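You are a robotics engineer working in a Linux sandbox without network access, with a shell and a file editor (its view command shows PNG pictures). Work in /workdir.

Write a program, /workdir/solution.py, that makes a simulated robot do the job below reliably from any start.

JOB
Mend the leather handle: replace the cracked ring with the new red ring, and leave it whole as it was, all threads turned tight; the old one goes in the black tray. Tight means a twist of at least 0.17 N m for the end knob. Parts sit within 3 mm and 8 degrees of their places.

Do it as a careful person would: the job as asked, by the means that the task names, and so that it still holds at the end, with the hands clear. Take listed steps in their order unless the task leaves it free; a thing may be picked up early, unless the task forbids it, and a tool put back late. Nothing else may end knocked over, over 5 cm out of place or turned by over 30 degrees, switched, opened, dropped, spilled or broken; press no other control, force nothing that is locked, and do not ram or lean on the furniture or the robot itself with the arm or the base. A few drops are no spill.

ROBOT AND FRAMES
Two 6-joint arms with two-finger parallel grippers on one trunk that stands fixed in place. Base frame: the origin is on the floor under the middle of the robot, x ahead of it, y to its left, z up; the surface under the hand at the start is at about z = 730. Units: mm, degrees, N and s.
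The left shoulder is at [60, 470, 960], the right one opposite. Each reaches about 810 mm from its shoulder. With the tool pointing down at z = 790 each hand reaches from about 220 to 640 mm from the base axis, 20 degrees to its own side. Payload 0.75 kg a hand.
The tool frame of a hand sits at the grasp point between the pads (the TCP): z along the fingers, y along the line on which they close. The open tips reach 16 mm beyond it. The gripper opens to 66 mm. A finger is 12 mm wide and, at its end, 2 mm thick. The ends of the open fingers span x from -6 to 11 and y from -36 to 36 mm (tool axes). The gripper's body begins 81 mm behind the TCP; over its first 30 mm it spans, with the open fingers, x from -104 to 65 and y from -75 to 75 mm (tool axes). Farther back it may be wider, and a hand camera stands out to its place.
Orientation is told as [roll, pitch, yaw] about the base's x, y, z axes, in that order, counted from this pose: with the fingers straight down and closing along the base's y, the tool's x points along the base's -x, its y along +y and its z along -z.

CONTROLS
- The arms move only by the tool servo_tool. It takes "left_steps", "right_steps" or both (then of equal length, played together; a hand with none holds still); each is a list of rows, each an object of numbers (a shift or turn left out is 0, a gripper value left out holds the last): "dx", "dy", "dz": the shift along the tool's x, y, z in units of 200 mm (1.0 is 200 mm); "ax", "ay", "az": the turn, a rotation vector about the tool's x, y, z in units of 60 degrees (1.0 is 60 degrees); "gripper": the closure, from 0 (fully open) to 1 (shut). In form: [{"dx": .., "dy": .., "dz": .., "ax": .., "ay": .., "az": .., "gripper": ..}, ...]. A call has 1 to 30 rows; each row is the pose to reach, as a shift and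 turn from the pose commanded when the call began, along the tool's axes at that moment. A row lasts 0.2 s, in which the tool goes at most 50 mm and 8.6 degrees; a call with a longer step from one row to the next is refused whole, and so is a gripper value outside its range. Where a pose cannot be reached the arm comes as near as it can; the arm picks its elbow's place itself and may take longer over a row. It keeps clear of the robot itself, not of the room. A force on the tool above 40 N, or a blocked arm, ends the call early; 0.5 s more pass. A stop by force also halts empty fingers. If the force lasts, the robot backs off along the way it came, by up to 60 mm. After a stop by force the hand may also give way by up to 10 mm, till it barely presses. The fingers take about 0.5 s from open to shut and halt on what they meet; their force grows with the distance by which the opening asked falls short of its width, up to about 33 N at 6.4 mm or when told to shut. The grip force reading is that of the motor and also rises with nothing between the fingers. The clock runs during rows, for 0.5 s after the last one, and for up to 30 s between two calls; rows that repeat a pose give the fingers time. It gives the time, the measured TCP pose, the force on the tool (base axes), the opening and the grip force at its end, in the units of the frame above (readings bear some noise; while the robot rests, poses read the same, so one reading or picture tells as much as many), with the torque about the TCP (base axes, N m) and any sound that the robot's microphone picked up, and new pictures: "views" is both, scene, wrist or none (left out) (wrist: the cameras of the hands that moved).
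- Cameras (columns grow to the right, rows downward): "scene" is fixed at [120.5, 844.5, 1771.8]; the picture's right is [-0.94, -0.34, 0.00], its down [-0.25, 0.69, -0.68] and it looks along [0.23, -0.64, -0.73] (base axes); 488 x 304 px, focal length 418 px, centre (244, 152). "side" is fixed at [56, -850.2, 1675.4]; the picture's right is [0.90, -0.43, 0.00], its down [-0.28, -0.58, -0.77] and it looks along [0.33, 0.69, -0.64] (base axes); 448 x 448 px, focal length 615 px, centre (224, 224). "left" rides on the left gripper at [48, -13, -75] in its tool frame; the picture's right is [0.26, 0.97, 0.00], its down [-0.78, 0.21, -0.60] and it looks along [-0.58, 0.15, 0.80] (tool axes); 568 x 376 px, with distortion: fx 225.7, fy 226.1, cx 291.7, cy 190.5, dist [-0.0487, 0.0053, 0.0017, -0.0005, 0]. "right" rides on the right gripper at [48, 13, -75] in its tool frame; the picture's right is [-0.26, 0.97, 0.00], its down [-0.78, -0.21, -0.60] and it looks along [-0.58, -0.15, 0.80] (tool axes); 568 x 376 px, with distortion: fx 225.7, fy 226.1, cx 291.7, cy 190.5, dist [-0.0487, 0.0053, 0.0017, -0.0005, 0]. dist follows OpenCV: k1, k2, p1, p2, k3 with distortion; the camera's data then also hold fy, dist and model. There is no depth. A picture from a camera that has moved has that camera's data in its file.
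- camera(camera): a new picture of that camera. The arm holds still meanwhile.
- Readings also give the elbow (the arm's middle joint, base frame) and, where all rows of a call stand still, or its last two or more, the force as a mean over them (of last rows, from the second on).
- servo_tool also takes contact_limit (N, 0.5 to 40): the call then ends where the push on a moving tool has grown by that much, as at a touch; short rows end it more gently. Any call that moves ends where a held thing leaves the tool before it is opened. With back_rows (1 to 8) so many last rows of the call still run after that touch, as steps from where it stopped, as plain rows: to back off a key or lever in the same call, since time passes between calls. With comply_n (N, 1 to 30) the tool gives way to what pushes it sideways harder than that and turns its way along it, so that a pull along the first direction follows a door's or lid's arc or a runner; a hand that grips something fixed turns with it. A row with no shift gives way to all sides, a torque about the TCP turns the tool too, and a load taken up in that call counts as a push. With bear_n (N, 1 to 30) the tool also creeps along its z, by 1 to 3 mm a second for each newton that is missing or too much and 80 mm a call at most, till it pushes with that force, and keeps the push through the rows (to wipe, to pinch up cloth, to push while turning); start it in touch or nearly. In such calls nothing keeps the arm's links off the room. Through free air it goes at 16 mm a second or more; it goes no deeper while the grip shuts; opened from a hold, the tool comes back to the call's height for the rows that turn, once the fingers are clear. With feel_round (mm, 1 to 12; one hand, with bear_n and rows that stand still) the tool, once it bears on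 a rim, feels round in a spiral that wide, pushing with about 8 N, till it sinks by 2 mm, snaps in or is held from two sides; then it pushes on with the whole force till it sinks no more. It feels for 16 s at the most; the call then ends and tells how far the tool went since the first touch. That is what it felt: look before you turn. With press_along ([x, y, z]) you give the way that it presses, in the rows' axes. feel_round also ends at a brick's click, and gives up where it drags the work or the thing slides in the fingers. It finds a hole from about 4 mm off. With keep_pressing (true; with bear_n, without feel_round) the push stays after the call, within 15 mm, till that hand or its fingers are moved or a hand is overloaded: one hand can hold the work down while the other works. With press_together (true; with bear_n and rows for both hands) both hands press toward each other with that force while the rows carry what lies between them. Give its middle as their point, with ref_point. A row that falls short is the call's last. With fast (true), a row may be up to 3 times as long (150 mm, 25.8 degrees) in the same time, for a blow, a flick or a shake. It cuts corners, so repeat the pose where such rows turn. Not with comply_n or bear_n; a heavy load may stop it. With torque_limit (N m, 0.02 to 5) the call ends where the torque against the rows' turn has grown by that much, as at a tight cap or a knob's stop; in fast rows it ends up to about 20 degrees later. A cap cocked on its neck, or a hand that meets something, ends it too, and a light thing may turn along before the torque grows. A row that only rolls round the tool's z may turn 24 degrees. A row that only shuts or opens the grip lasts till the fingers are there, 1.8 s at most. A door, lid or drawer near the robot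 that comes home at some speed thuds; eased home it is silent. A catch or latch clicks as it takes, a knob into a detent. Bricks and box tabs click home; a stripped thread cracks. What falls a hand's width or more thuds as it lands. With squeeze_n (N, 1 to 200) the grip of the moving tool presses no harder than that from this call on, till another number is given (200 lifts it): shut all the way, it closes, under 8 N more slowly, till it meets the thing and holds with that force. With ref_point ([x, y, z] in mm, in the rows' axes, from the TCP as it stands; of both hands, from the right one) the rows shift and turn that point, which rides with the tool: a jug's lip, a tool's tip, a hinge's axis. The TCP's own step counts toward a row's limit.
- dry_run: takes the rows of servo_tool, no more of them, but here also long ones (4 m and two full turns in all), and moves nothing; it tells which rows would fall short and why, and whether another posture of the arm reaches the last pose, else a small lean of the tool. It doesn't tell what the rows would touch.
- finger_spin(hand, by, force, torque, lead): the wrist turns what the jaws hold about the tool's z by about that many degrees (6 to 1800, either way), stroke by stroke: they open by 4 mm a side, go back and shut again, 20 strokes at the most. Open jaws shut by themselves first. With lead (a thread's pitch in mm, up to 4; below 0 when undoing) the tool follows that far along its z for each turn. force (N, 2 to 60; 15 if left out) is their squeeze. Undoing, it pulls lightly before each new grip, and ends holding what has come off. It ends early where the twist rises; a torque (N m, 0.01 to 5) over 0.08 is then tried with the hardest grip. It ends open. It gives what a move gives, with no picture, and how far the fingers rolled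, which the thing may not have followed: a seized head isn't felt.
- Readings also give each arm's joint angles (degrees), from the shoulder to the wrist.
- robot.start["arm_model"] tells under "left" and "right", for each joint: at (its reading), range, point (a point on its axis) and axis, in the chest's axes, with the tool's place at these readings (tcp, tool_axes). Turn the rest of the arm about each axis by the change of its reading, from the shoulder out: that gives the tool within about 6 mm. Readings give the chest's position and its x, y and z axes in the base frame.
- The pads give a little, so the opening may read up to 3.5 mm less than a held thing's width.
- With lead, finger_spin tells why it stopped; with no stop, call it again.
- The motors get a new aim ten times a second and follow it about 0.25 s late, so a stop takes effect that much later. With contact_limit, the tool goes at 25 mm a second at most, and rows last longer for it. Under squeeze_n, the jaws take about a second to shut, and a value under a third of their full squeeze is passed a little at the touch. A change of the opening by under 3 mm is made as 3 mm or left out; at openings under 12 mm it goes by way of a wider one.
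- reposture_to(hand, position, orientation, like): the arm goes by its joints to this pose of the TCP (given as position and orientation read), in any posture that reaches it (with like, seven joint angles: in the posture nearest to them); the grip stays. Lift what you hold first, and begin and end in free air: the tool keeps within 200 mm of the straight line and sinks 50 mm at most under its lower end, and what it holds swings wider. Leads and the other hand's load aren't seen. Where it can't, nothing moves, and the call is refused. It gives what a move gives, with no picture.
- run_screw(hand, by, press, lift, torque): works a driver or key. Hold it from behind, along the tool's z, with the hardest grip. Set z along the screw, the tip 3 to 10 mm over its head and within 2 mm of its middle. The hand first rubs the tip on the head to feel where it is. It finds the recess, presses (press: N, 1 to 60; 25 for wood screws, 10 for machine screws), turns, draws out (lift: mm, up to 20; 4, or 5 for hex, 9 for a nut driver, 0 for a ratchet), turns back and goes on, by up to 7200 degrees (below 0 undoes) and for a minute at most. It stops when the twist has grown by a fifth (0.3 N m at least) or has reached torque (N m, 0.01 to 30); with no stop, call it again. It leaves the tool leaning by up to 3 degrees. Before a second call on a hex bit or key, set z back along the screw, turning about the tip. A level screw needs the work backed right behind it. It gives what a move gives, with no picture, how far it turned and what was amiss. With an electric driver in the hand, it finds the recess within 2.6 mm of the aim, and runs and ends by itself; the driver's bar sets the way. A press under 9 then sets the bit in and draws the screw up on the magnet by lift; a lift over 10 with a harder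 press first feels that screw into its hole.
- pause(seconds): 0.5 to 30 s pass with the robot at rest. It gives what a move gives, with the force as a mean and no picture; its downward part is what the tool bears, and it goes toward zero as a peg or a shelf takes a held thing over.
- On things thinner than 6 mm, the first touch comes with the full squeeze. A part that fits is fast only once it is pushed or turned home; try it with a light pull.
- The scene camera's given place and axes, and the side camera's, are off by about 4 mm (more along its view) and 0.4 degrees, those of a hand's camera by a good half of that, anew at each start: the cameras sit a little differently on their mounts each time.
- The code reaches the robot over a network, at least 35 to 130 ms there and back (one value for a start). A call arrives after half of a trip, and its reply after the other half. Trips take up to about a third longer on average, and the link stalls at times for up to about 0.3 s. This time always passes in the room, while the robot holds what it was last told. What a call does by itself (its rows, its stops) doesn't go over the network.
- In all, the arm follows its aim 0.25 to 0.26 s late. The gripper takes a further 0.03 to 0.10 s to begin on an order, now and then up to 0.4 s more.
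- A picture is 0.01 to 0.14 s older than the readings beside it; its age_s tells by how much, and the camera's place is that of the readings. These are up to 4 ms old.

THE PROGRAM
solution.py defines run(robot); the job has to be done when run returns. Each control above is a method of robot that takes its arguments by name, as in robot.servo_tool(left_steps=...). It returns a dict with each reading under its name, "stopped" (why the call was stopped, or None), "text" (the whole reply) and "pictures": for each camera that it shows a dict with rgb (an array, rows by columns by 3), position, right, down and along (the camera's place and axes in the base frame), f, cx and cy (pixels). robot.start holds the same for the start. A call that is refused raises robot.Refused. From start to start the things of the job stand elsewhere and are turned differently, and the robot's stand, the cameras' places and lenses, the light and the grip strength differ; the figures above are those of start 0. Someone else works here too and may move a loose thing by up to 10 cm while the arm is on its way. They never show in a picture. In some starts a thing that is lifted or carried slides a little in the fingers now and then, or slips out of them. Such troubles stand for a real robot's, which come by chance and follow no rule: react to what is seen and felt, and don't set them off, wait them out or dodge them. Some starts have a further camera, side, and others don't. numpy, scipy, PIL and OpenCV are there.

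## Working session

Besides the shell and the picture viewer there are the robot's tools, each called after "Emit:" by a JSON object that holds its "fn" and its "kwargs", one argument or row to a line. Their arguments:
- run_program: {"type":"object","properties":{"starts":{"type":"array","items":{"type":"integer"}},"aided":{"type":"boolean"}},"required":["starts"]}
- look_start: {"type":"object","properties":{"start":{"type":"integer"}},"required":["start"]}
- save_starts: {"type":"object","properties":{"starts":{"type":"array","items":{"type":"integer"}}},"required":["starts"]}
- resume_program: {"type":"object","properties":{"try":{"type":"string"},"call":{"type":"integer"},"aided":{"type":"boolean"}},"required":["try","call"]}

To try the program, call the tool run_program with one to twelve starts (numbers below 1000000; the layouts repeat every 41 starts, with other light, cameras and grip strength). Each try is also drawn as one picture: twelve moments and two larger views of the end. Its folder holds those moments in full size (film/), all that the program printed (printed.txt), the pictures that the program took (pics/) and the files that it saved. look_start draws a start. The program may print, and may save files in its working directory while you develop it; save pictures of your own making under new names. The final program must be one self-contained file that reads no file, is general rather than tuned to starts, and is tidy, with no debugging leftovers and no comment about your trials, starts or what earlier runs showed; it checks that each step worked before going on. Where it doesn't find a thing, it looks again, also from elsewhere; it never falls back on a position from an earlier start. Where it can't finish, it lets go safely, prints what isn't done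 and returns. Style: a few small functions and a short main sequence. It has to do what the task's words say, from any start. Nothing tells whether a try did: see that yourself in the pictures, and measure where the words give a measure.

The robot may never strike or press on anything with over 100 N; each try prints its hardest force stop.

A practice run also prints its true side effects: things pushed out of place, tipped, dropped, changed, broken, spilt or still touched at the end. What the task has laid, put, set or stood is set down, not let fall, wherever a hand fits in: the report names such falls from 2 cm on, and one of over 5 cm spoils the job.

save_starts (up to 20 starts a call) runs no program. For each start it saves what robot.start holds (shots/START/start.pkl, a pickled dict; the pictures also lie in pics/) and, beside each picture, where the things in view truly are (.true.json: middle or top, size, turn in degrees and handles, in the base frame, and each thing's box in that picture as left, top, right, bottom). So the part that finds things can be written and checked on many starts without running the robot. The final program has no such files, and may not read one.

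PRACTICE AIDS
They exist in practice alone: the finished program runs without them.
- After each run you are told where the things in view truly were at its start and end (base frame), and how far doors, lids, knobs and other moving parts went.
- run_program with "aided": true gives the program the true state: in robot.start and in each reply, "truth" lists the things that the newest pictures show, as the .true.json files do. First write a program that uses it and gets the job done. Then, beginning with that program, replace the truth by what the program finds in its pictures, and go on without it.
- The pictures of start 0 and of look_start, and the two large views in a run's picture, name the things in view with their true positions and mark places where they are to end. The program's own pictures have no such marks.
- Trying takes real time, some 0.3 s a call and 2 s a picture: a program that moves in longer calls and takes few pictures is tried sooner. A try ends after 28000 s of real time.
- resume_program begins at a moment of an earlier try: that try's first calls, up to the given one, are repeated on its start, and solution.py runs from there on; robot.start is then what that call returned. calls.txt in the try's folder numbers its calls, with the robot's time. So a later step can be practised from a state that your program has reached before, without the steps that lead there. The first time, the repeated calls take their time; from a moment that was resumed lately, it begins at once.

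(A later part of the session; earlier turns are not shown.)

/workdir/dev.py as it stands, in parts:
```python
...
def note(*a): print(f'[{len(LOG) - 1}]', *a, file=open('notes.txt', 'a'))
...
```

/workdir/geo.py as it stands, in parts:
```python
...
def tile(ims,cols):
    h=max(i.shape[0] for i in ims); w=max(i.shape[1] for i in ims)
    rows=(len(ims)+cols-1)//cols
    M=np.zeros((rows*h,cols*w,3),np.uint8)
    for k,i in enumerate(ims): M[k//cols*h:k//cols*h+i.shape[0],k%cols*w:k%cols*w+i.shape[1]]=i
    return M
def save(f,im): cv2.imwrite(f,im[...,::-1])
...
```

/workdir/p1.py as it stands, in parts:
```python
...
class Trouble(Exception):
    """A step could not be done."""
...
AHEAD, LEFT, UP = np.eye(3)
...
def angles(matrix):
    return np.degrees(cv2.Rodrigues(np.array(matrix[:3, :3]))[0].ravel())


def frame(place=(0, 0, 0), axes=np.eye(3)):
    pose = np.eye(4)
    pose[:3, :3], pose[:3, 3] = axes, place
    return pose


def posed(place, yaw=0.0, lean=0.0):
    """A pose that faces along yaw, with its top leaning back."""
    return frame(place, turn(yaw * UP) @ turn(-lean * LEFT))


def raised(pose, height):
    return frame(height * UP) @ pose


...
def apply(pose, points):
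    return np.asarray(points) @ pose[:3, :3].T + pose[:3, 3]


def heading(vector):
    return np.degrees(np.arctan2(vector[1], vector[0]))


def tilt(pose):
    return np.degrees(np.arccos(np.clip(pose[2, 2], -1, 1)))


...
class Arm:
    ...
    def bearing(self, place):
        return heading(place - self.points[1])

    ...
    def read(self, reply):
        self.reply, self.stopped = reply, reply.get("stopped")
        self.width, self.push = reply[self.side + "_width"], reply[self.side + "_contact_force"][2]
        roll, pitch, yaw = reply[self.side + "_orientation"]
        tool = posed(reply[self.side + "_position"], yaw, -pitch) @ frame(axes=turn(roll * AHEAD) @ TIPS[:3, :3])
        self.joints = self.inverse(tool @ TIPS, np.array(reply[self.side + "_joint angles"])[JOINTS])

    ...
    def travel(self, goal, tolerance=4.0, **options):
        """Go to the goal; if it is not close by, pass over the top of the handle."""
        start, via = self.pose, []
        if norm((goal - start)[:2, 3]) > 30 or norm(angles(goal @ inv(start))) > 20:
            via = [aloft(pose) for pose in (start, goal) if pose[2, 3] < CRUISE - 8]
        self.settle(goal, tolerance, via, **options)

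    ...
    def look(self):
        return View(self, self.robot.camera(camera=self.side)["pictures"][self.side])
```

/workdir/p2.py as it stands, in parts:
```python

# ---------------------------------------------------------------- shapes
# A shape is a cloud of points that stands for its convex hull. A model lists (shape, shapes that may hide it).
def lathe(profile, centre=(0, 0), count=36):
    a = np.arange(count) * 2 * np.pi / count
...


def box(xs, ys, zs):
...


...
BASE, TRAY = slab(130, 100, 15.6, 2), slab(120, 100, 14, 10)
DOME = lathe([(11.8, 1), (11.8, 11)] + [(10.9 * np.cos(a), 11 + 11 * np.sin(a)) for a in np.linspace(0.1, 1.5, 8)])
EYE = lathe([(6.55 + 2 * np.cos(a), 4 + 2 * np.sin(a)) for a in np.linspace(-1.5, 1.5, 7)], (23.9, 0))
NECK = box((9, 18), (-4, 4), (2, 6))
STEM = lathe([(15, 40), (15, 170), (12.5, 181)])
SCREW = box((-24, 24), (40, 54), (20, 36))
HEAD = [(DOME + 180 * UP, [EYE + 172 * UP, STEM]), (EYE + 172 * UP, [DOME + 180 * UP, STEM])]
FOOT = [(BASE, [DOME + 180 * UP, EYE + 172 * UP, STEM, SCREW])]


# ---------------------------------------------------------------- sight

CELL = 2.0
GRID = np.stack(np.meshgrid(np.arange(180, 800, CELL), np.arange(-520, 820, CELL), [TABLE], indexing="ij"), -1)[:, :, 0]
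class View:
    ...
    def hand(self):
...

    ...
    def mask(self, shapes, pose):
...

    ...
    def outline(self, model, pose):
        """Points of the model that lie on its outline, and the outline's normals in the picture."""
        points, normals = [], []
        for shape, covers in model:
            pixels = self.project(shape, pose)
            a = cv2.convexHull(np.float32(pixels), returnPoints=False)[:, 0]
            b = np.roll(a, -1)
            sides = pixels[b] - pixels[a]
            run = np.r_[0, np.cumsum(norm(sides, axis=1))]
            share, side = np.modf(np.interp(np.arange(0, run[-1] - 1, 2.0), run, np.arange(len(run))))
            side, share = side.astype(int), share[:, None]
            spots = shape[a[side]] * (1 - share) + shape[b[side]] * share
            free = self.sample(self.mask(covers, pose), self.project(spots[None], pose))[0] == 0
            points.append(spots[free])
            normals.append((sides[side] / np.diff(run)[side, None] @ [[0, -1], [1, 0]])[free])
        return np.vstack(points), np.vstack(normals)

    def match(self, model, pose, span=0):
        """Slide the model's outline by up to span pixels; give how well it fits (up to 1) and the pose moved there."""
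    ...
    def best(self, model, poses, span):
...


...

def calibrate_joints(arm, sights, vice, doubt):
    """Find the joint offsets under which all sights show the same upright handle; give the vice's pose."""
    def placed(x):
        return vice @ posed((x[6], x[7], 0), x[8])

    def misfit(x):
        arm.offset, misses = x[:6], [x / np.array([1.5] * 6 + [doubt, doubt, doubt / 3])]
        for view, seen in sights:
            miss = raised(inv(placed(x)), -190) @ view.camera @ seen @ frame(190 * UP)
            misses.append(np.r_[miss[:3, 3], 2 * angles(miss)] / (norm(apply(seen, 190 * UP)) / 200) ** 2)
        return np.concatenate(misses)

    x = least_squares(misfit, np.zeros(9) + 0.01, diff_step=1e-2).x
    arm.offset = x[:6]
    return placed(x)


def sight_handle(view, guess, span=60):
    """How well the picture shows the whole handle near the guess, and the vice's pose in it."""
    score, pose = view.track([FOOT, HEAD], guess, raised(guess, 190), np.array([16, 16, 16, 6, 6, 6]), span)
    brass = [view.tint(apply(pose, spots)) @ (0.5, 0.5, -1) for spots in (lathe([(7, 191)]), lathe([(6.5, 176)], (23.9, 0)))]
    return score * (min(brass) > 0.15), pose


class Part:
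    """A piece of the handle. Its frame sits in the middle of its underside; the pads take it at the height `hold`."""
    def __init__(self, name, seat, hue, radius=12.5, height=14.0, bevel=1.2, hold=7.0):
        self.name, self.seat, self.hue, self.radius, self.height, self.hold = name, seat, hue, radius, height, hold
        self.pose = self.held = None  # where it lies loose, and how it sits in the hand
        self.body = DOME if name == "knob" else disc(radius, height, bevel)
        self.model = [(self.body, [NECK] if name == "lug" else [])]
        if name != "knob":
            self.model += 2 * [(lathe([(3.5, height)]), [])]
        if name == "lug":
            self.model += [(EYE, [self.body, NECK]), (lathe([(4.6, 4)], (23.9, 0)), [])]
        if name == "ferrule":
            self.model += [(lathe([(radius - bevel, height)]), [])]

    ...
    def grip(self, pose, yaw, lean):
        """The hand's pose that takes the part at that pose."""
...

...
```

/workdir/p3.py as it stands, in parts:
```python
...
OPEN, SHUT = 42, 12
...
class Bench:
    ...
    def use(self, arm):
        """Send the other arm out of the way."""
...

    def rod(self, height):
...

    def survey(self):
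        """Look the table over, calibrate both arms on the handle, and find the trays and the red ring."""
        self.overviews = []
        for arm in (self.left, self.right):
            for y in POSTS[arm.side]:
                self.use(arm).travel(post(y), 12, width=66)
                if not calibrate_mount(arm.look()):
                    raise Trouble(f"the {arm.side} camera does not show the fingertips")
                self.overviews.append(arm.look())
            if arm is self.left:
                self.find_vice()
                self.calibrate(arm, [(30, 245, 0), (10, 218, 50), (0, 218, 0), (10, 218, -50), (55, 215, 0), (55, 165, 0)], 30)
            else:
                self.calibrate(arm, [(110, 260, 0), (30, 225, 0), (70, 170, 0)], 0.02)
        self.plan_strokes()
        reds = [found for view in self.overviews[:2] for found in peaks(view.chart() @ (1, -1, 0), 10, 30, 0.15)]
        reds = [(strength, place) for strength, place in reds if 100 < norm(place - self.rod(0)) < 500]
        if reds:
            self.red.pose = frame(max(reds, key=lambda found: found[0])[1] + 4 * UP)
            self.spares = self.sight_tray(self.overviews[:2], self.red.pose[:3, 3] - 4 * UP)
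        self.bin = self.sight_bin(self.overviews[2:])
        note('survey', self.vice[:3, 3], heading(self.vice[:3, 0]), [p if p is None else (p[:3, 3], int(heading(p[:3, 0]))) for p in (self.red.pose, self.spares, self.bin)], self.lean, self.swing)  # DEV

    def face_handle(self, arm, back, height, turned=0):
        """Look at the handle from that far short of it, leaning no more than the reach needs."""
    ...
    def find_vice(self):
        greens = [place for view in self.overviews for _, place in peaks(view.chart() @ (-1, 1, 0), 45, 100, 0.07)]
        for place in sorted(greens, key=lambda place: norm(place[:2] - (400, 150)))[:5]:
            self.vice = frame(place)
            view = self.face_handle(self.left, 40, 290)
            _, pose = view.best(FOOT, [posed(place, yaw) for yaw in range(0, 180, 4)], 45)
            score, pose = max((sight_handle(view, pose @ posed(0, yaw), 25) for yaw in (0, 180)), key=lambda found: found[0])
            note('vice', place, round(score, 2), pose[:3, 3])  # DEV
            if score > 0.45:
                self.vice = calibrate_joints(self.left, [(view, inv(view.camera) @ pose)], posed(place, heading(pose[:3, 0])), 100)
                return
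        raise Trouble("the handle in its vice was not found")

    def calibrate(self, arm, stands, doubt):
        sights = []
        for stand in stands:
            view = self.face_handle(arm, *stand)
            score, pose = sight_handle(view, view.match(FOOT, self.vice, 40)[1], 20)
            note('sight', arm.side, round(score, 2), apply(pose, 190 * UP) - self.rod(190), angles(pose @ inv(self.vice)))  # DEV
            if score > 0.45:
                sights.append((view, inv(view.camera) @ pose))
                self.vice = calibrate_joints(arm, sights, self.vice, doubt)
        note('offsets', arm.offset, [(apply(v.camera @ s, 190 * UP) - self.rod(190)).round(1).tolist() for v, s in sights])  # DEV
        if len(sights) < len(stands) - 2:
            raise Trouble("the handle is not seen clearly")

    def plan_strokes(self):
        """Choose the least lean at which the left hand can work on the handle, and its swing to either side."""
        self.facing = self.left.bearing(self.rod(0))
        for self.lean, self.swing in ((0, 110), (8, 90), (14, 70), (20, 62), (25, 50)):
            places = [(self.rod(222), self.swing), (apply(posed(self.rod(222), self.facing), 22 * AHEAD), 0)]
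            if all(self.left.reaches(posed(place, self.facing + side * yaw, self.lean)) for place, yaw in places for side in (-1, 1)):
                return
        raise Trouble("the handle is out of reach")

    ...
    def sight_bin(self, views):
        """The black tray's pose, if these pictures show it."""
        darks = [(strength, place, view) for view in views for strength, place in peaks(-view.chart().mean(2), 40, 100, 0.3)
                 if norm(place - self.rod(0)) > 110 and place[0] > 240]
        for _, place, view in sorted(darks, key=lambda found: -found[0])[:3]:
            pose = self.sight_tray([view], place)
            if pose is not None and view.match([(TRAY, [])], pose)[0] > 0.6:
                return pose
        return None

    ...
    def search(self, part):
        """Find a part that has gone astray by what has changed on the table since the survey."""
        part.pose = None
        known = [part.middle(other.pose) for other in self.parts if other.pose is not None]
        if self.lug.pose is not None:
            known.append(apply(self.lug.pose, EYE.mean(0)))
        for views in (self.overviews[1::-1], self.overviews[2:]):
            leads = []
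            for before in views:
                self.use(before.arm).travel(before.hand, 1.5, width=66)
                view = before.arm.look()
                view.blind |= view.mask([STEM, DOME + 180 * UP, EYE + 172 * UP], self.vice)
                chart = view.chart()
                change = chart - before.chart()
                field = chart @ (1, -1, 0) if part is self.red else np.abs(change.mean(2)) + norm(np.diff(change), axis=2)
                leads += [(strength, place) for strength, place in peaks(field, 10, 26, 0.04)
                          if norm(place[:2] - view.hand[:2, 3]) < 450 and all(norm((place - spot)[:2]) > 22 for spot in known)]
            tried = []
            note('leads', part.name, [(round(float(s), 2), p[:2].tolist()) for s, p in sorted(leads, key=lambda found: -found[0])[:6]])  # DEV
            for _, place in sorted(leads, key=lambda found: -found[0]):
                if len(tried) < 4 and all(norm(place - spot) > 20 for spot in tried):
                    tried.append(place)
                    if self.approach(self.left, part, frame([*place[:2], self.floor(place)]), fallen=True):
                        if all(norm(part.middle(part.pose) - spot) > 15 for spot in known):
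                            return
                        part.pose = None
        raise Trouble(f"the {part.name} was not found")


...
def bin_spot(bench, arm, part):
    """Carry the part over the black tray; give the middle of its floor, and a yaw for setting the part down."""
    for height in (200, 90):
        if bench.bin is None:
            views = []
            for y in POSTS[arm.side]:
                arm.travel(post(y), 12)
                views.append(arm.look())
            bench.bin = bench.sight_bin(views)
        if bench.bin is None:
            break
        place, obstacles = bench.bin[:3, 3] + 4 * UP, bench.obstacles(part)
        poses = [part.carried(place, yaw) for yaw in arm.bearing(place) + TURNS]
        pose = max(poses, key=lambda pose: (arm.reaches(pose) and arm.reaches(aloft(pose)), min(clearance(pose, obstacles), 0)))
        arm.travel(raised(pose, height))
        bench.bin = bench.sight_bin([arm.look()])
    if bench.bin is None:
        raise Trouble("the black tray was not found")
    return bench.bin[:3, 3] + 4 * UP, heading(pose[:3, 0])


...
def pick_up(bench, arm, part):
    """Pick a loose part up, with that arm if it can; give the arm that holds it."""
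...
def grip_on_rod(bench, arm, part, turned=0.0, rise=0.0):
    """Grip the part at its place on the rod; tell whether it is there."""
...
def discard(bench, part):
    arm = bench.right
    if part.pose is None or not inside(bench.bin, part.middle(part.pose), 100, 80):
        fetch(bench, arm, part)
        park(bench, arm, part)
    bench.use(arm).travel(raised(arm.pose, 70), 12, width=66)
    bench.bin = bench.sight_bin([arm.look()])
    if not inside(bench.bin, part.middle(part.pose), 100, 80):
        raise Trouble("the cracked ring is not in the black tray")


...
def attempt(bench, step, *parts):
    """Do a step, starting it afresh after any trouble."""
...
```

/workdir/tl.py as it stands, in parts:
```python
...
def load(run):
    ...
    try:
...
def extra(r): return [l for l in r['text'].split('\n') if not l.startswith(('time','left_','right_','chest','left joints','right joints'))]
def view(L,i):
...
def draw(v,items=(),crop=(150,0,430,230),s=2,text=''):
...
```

```bash
cd /workdir && cat > t6.py <<'EOF'
from tl import *
import tl; tl.note=print
ims=[]
def things(r): return {x['name']: x for x in r.get('truth', []) if 'centre' in x}
for run,idx in (('012_start7',(202,206,209)),('012_start0',(316,)),('012_start1',(200,204,212,257,267))):
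    L=load(run); T=[things(e)['black tray'] for e in L if 'black tray' in things(e)][0]
    for i in idx:
        v=view(L,i); p=posed([*T['centre'][:2],730],T['yaw'])
        ims.append(draw(v,[([(TRAY,[])],p)],(0,0,568,376),1,f'{i} {v.hand[:3,3].round()} {tilt(v.hand):.0f}'))
save('v/a.png',tile(ims,3))
EOF
rm -f v/a.png; python3 t6.py
```

```text
(no output)
```

View /workdir/v/a.png

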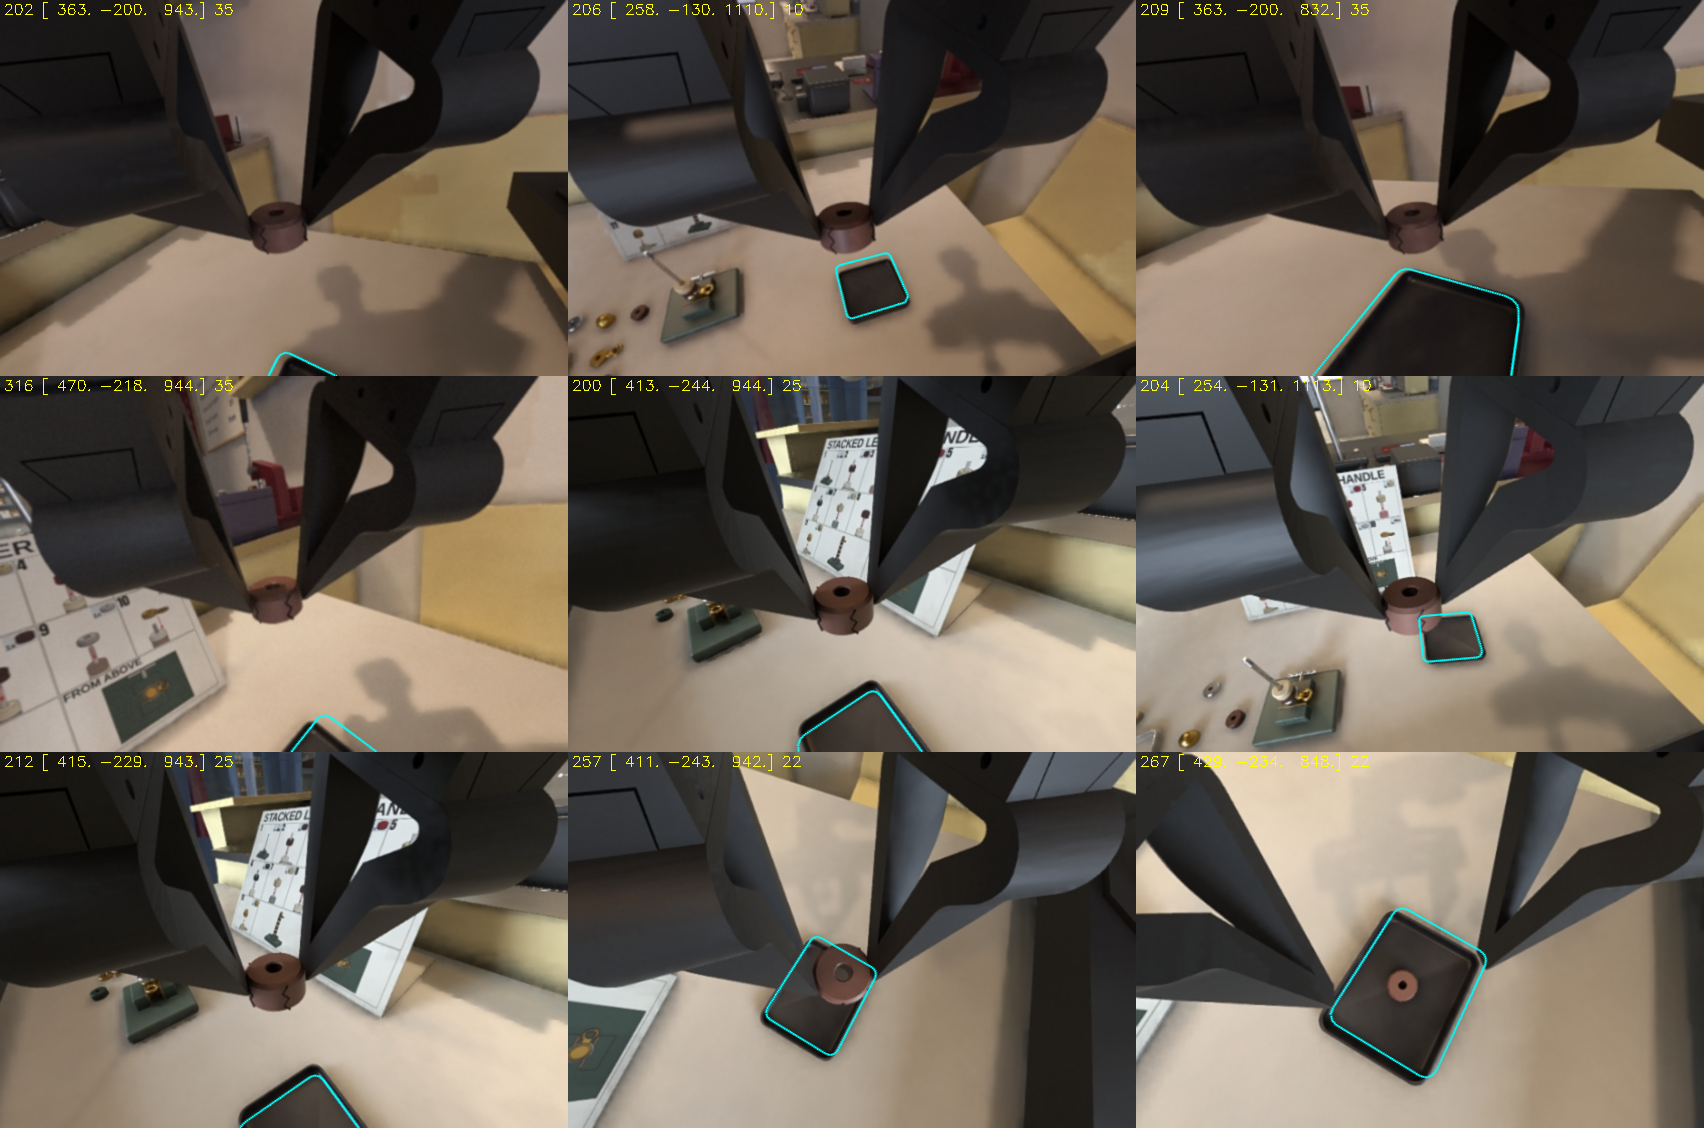

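```bash
cd /workdir && python3 - <<'EOF'
from tl import *
L=load('012_start1')
for i in (136,213,552,632,718,743,744,752):
    print(i,len(L[i]['args'][L[i]['side']+'_steps']),extra(L[i]))
EOF
for r in "134 137" "211 214" "550 553" "631 633" "740 756"; do python3 tl.py 012_start1 $r | cut -c1-150; done; python3 tl.py 012_start7 277 281| cut -c1-150
```

```text
136 26 ['stopped in row 24 (left hand): the held thing left the tool; the commanded pose is now the measured one']
213 19 ['heard: thud', 'stopped in row 13 (right hand): the held thing left the tool; the commanded pose is now the measured one']
552 20 ['heard: thud', 'stopped in row 14 (left hand): the held thing left the tool; the commanded pose is now the measured one']
632 22 ['stopped in row 6 (left hand): the held thing left the tool; the commanded pose is now the measured one']
718 30 ['stopped in row 5 (left hand): the torque grew by the amount asked; the commanded pose is now the measured one']
743 30 []
744 13 []
752 30 ['stopped in row 4 (left hand): the torque grew by the amount asked; the commanded pose is now the measured one']
134 l 298 grip<clasp<grip_on_rod [376.5  64.7 882.2] -52 F [ 1 -2  4] -0.03 w 24.4
135 l 300 move<lift_off<take_off [376.   64.3 950.2] -52 err [-0.5 -0.4 -1.8] F [ 0  1 -1] -0.01 w 24.4
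136 l 306 settle<travel<set_down [391.1 183.3 754.4] 20 err [ 1.  -1.1  6.2] F [1 0 1] -0.02 w 11.5 stopped in row 24 (left hand): the held thing left
137 l 307 grip<let_go<attempt [390.8 182.8 753.3] 20 F [ 2 -2 -2] -0.02 w 41.7
211 r 488 settle<travel<bin_spot [ 415.5 -228.9  942.7] 63 err [-2.3 -0.1  0.1] F [1 0 1] 0.03 w 24.6
212 look<bin_spot<park<let_go<atte
213 r 492 settle<travel<bin_spot [ 280.1 -406.7 1095.9] 8 err [ 20.1  23.3 -14.1] F [ 1  0 -2] 0.0 w 12.0 heard: thud stopped in row 13 (right hand): 
214 r 493 grip<let_go<attempt [ 284.  -407.  1097.3] 8 F [1 0 2] 0.03 w 42.0
550 l 1167 move<let_go<attempt [377.   63.2 950.1] -53 err [ 0.5 -0.9 -1.9] F [-1  0 -2] 0.02 w 25.5
551 look<let_go<attempt
552 l 1171 settle<travel<set_down [452.6 243.8 832. ] -91 err [ 2.4  0.  86.5] F [0 0 1] -0.01 w 11.5 heard: thud stopped in row 14 (left hand): the h
553 l 1172 grip<let_go<attempt [454.3 242.7 832. ] -91 F [ 2 -1  0] 0.04 w 41.4
631 l 1315 grip<clasp<pick_up<fet [376.  242.6 736.1] -35 F [ 2 -1  0] -0.01 w 21.3
632 l 1317 settle<travel<thread<p [374.9 244.3 892.2] -35 err [-13.8 196.2 -43.3] F [ 0  0 -1] -0.01 w 11.8 stopped in row 6 (left hand): the held thi
633 l 1318 grip<let_go<attempt [377.3 245.9 892.6] -35 F [0 0 0] -0.04 w 41.7
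740 l 1538 settle<grip_on_rod<str [377.8  63.5 915.4] 58 err [ 1.9 -0.9  1. ] F [0 0 1] -0.05 w 42.0
741 l 1539 settle<grip_on_rod<str [376.9  64.4 915.3] 58 err [1. 0. 1.] F [1 0 1] -0.06 w 42.0
742 l 1540 grip<clasp<grip_on_rod [377.7  64.3 914.3] 58 F [0 0 0] 0.02 w 21.8
743 l 1549 move<stroke<screw_on<a [376.9  62.9 913.7] -115 err [-0.4 -0.7  1. ] F [ 1 -3  1] 0.32 w 21.8
744 l 1553 move<stroke<screw_on<a [377.   63.5 913.3] -161 err [-0.2 -0.1  0.5] F [ 1 -4  3] 0.31 w 21.8
745 l 1554 move<tighten<screw_on< [376.8  63.5 913.3] -165 err [-0.2 -0.   0. ] F [ 2 -3  0] 0.27 w 22.1
746 l 1555 move<tighten<screw_on< [376.8  63.3 913.3] -169 err [-0.  -0.2  0. ] F [-1  2  1] 0.25 w 21.8
747 l 1556 grip<screw_on<attempt [377.2  62.9 913.3] -169 F [1 0 0] -0.03 w 42.0
748 l 1560 move<stroke<screw_on<a [374.8  62.  917.3] 58 err [-1.1 -2.4 -0.7] F [ 4 -5  0] -0.05 w 42.0
749 l 1561 settle<grip_on_rod<str [376.5  65.7 912.9] 58 err [ 0.6  1.3 -1.1] F [0 1 0] -0.04 w 42.0
750 l 1563 settle<grip_on_rod<str [375.5  64.4 914.7] 58 err [-0.4  0.   0.7] F [ 1 -1  1] -0.05 w 42.0
751 l 1564 grip<clasp<grip_on_rod [377.   63.8 914.5] 58 F [ 2 -2  0] 0.05 w 21.8
752 l 1565 move<stroke<screw_on<a [377.3  63.8 914.4] 57 err [0.4 0.1 2. ] F [ 1 -2  4] -0.19 w 21.8 stopped in row 4 (left hand): the torque grew by 
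753 l 1567 move<tighten<screw_on< [377.5  64.1 914.6] 53 err [0.2 0.3 0.2] F [-4  5 -1] 0.32 w 22.1
754 l 1568 move<tighten<screw_on< [377.3  63.8 914.6] 49 err [-0.2 -0.2 -0. ] F [-2  3  0] 0.29 w 22.1
755 l 1569 grip<screw_on<attempt [378.4  63.3 914.5] 49 F [ 1 -1 -1] -0.04 w 42.0
756 l 1574 settle<travel<use [ 254.6  480.1 1107.9] 0 err [-5.4  0.1 -2.1] F [0 1 2] -0.02 w 66.1
277 look<bin_spot<park<let_go<atte
278 r 626 settle<travel<bin_spot [ 360.4 -200.2  835.6] -48 err [-2.4 -1.8  2.1] F [0 1 1] 0.01 w 24.8
279 look<bin_spot<park<let_go<atte
280 r 631 settle<travel<use [ 264.4 -428.8 1111.7] 0 err [4.4 1.2 1.7] F [1 1 2] -0.01 w 65.8 heard: thud
```

```bash
cd /workdir && cat >> tl.py <<'EOF'
EOF
sed -i "s/^def view(L,i):/def things(r): return {x['name']: x for x in r.get('truth', []) if 'centre' in x}\ndef view(L,i):/" tl.py
python3 - <<'EOF'
from tl import *
L=load('012_start1')
for i in (41,42,46,47,93,94,658,662,663,664,665,670,671,675,676,730,735,737,742,743,744,745,746,747,751,752,753,754,755):
    e=L[i]; T=things(e); k=T.get('end knob',{}); l=T.get('strap lug',{})
    if 'left_width' in e: print(i,e['left_orientation'][2],e['left_ft_torque'][2],e['left_finger_force'],k.get('yaw'),k.get('foot_top_z'),l.get('yaw'))
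for r in ('010_start13','010_start20','011_start13'):
  L=load(r); print(r,max(e.get('left_finger_force',0) for e in L),[(int(e['left_orientation'][2]),e['left_ft_torque'][2],things(e).get('end knob',{}).get('yaw')) for e in L if e.get('left_width',66)<25][-45:])
for r in ('012_start7','012_start0','012_start4'):
  L=load(r); print(r,max(e.get('left_finger_force',0) for e in L))
EOF
```

```text
41 -161.0 -0.08 31.2 -96.0 [910.0, 932.0] -96.0
42 59.4 -0.07 30.6 127.0 [910.0, 932.0] -96.0
46 -161.3 0.05 29.5 126.0 [910.0, 932.0] -96.0
47 58.5 -0.06 29.6 -14.0 [911.0, 933.0] -96.0
93 58.7 -0.04 29.3 -85.0 [916.0, 938.0] -97.0
94 58.8 0.0 29.4 -84.0 [921.0, 943.0] -97.0
662 -50.8 0.0 31.1 165.0 [921.0, 943.0] -91.0
663 -50.9 -0.03 31.4 164.0 [916.0, 938.0] -91.0
664 -50.8 -0.01 31.6 164.0 [916.0, 938.0] -91.0
665 -50.8 -0.03 0.0 164.0 [916.0, 938.0] -91.0
670 59.3 -0.03 29.3 166.0 [916.0, 938.0] -92.0
671 -160.4 0.04 29.5 -54.0 [915.0, 937.0] -92.0
675 59.1 -0.05 30.5 -52.0 [915.0, 937.0] -92.0
676 -160.5 0.09 29.4 90.0 [915.0, 937.0] -92.0
730 3.4 0.07 30.3 -179.0 [911.0, 933.0] -95.0
735 59.1 0.02 32.5 -177.0 [911.0, 933.0] -96.0
737 -160.4 0.05 32.0 -37.0 [910.0, 932.0] -96.0
742 59.2 0.02 32.7 -37.0 [910.0, 932.0] -96.0
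743 -113.9 0.32 32.6 149.0 [910.0, 932.0] -96.0
744 -159.8 0.31 32.8 141.0 [910.0, 932.0] -97.0
745 -163.8 0.27 32.6 141.0 [910.0, 932.0] -97.0
746 -168.0 0.25 32.8 141.0 [910.0, 932.0] -97.0
747 -168.2 -0.03 0.1 141.0 [910.0, 932.0] -97.0
751 59.3 0.05 32.8 141.0 [910.0, 932.0] -97.0
752 58.6 -0.19 32.7 141.0 [910.0, 932.0] -97.0
753 54.5 0.32 33.3 141.0 [910.0, 932.0] -97.0
754 50.5 0.29 33.1 141.0 [910.0, 932.0] -97.0
755 50.6 -0.04 0.0 141.0 [910.0, 932.0] -97.0
010_start13 0.2 []
010_start20 0.2 []
011_start13 32.9 [(-110, -0.05, -90.0), (-108, -0.14, -88.0), (-106, -0.14, -87.0), (-104, -0.13, -85.0), (-100, -0.04, -80.0), (-95, -0.12, -76.0), (-90, -0.15, -71.0), (-80, -0.08, -61.0), (-71, -0.05, -51.0), (-50, -0.04, -31.0), (9, -0.06, 29.0), (-99, -0.14, -73.0), (-50, -0.1, -23.0), (-69, 0.02, -42.0), (-79, 0.07, -52.0), (-89, 0.07, -61.0), (-94, 0.12, -66.0), (-99, 0.09, -71.0), (-102, 0.08, -74.0), (-105, 0.09, -75.0), (-108, 0.1, -76.0), (-111, 0.15, -79.0), (-114, 0.17, -81.0), (-117, 0.24, -84.0), (-120, 0.18, -86.0), (-124, 0.27, -89.0), (-129, 0.35, -93.0), (-134, 0.37, -96.0), (-138, 0.44, -99.0), (-149, 0.32, -99.0), (-159, 0.16, -99.0), (-179, 0.39, -99.0), (160, 0.14, -99.0)]
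012_start7 33.7
012_start0 33.8
012_start4 33.7
```

```bash
cd /workdir && cat > t6.py <<'EOF'
from tl import *
import tl; tl.note=print
ims=[]
L=load('012_start4')
for i in (9,17):
    v=view(L,i); place=np.array([412,260,730.])
    s0, pose = v.best(FOOT, [posed(place, yaw) for yaw in range(0, 180, 4)], 45)
    r=[sight_handle(v, pose @ posed(0, yaw), 25) for yaw in (0, 180)]
    print(s0,heading(pose[:3,0]),[x[0] for x in r]); s,p=max(r,key=lambda f:f[0])
    ims.append(draw(v,[(FOOT+HEAD,p)],(180,0,400,180),2.5,f'{i} {s:.2f}'))
lug=Part('lug',172,0,11.3,8,.6)
for run,idx in (('012_start4',(118,)),('012_start7',(104,)),('012_start0',(218,)),('012_start1',(106,617,626))):
    L=load(run)
    for i in idx:
        v=view(L,i); T=things(L[i]); vice=L[i]['vice']; print(T['strap lug']['yaw']-T['handle vice']['yaw'])
        p=vice@posed(172*UP,T['strap lug']['yaw']-T['handle vice']['yaw'])
        ims.append(draw(v,[(lug.model+[(lathe([(3,19)]),[])],p),(FOOT,vice)],(180,0,400,220),2.5,f'{i}'))
save('v/a.png',tile(ims,3))
EOF
rm -f v/a.png; python3 t6.py
```

```text
0.6837170317190365 100.0 [np.float64(0.0), np.float64(0.4471484389570024)]
0.6588125605313551 96.00000000000001 [np.float64(0.0), np.float64(0.874621570043798)]
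0.0
0.0
-3.0
-1.0
0.0
5.0
```

View /workdir/v/a.png

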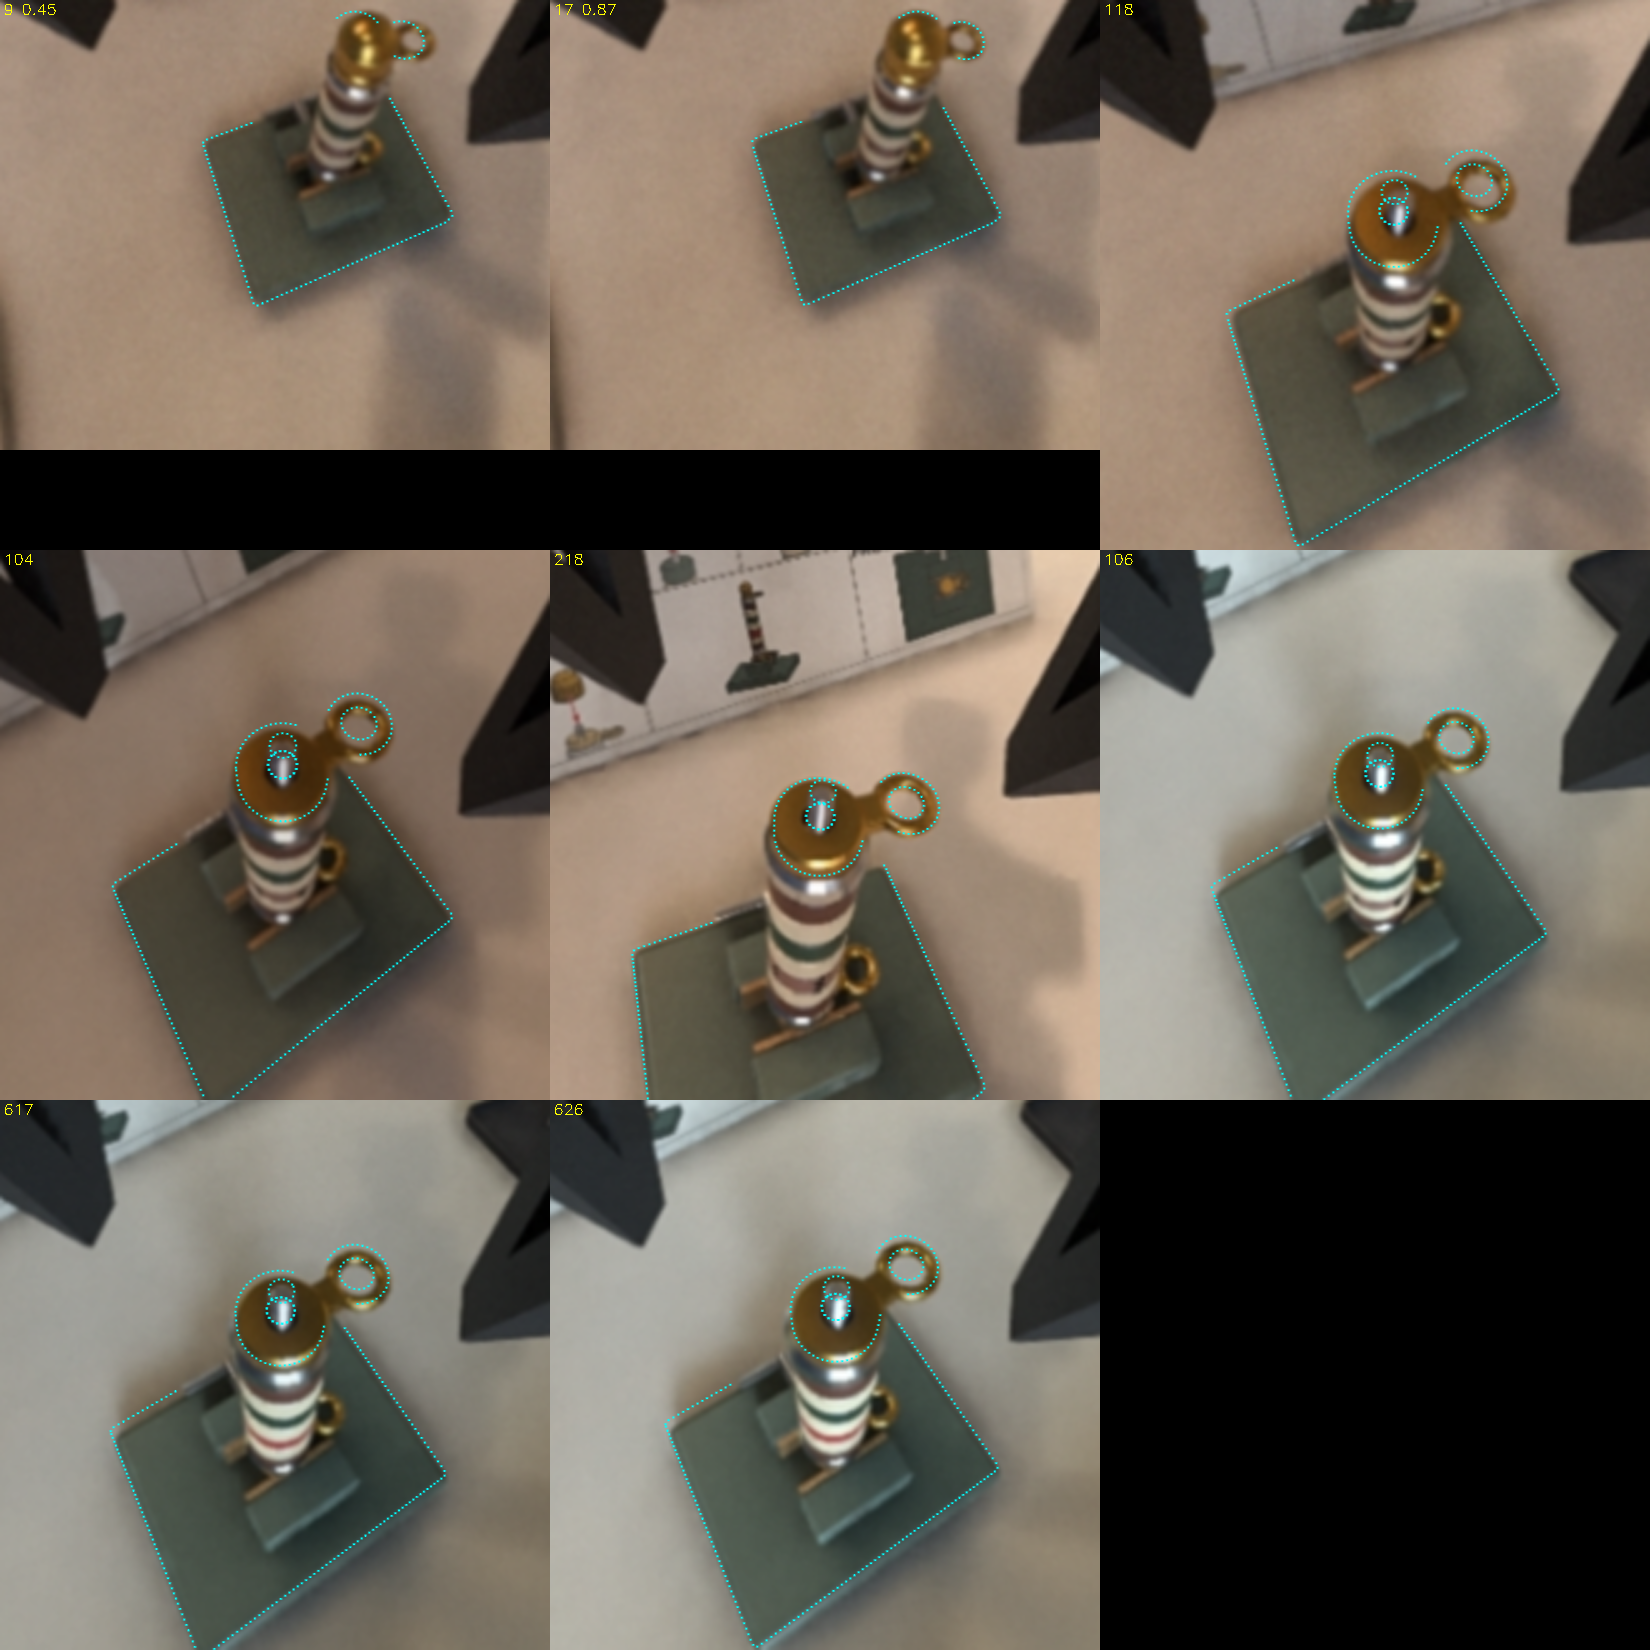

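```bash
cd /workdir && cat > ed.py <<'EOF'
class Ed:
    def __init__(s,f): s.f=f; s.s=open(f).read()
    def rep(s,a,b):
        assert s.s.count(a)==1,(s.s.count(a),a)
        s.s=s.s.replace(a,b)
    def block(s,a,b,new):
        assert s.s.count(a)==1,a
        i=s.s.index(a); j=s.s.index(b,i) if b else len(s.s)
        s.s=s.s[:i]+new+s.s[j:]
    def save(s): open(s.f,'w').write(s.s)
EOF
python3 - <<'EOF'
from ed import Ed
e=Ed('p2.py')
e.block("EYE = lathe","# ------",'''EYE = lathe([(6.55 + 2 * np.cos(a), 4 + 2 * np.sin(a)) for a in np.linspace(-1.5, 1.5, 7)], (23.9, 0))
EYEHOLE = lathe([(4.6, 4)], (23.9, 0))
NECK = box((9, 18), (-4, 4), (2, 6))
STEM = lathe([(15, 40), (15, 170), (12.5, 181)])
SCREW = box((-24, 24), (40, 54), (20, 36))
HANDLE = [DOME + 180 * UP, STEM, EYE + 172 * UP]
HEAD = 2 * [(HANDLE[0], HANDLE[1:]), (HANDLE[2], HANDLE[:2])] + [(EYEHOLE + 172 * UP, HANDLE[:2])]
FOOT = [(BASE, HANDLE + [SCREW])]


''')
e.block("def calibrate_joints","def sight_handle",'''def calibrate_joints(arm, sights, vice, doubt):
    """Find the joint offsets under which all sights show the same upright handle; give the vice's pose and the misfit."""
    def placed(x):
        return vice @ posed((x[6], x[7], 0), x[8])

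    def bearings(pose):
        marks = apply(pose, np.vstack([box((-50, 50), (-40, 40), [15])] + 3 * [190 * UP]))
        return np.c_[100 * marks, [7500] * len(marks)] / norm(marks, axis=1)[:, None]

    def misfit(x):
        arm.offset = x[:6]
        misses = [bearings(inv(view.camera) @ placed(x)) - bearings(seen) for view, seen in sights]
        return np.r_[x / np.array([1.5] * 6 + [doubt, doubt, doubt / 3]), np.ravel(misses)]

    x = least_squares(misfit, np.zeros(9) + 0.01, diff_step=1e-2).x
    return placed(x), np.abs(misfit(x)).max()


''')
e.rep("(lathe([(4.6, 4)], (23.9, 0)), [])]","(EYEHOLE, [])]")
e.rep("np.arange(0, run[-1] - 1, 2.0)","np.arange(0, max(run[-1] - 1, 1), 2.0)")
e.save()
e=Ed('p3.py')
e.rep("[(110, 260, 0), (30, 225, 0), (70, 170, 0)]","[(90, 310, 0), (50, 280, 35), (40, 250, 0)]")
e.rep("self.vice = calibrate_joints(self.left,","self.vice, _ = calibrate_joints(self.left,")
e.block("    def calibrate(self","    def plan_strokes",'''    def calibrate(self, arm, stands, doubt):
        sights, misfit = [], 0
        for stand in stands:
            view = self.face_handle(arm, *stand)
            score, pose = sight_handle(view, view.match(FOOT, self.vice, 40)[1], 20)
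            note('sight', arm.side, round(score, 2), apply(pose, 190 * UP) - self.rod(190), angles(pose @ inv(self.vice)))  # DEV
            if score > 0.4:
                sights.append((view, inv(view.camera) @ pose))
                self.vice, misfit = calibrate_joints(arm, sights, self.vice, doubt)
        note('offsets', arm.offset, round(misfit, 1), [(apply(v.camera @ s, 190 * UP) - self.rod(190)).round(1).tolist() for v, s in sights])  # DEV
        if len(sights) < len(stands) - 2 or misfit > 6:
            raise Trouble("the handle is not seen clearly")

''')
e.rep("view.mask([STEM, DOME + 180 * UP, EYE + 172 * UP], self.vice)","view.mask(HANDLE, self.vice)")
e.rep('''        """The black tray's pose, if these pictures show it."""
''','''        """The black tray's pose, if these pictures show it."""
        for view in views:
            if view.arm.load:
                view.blind |= view.mask([view.arm.load.body * 1.3], view.hand @ view.arm.load.held)
''')
e.rep("    for height in (200, 90):\n        if bench.bin is None:","    for height in (170, 90):\n        if bench.bin is None:")
e.rep("arm.travel(raised(pose, height))","arm.travel(pose @ frame((-15, 0, height)))")
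e.rep("travel(raised(arm.pose, 70), 12, width=66)","travel(arm.pose @ frame((-25, 0, 70)), 12, width=66)")
e.save()
EOF
cat > e9.py <<'EOF'


def main(robot):
    bench = Bench(robot)
    attempt(bench, Bench.survey)
    grip_on_rod(bench, bench.left, bench.knob); bench.left.grip(OPEN)
    bench.face_handle(bench.left, 10, 222)
    attempt(bench, lambda bench, part: pick_up(bench, bench.left, part), bench.red)
    bench.left.grip(OPEN)
    arm = bench.use(bench.right)
    pose = posed(bench.bin[:3, 3] + 25 * UP, arm.bearing(bench.bin[:3, 3]), 22)
    for h in (170, 90, 0):
        arm.travel(pose @ frame((-15, 0, h)))
        if h: note('bin', bench.sight_bin([arm.look()]) is not None)
    bench.use(bench.left)
EOF
cat p1.py p2.py p3.py e9.py dev.py > solution.py; python3 -c "import solution"
```

```text
(no output)
```

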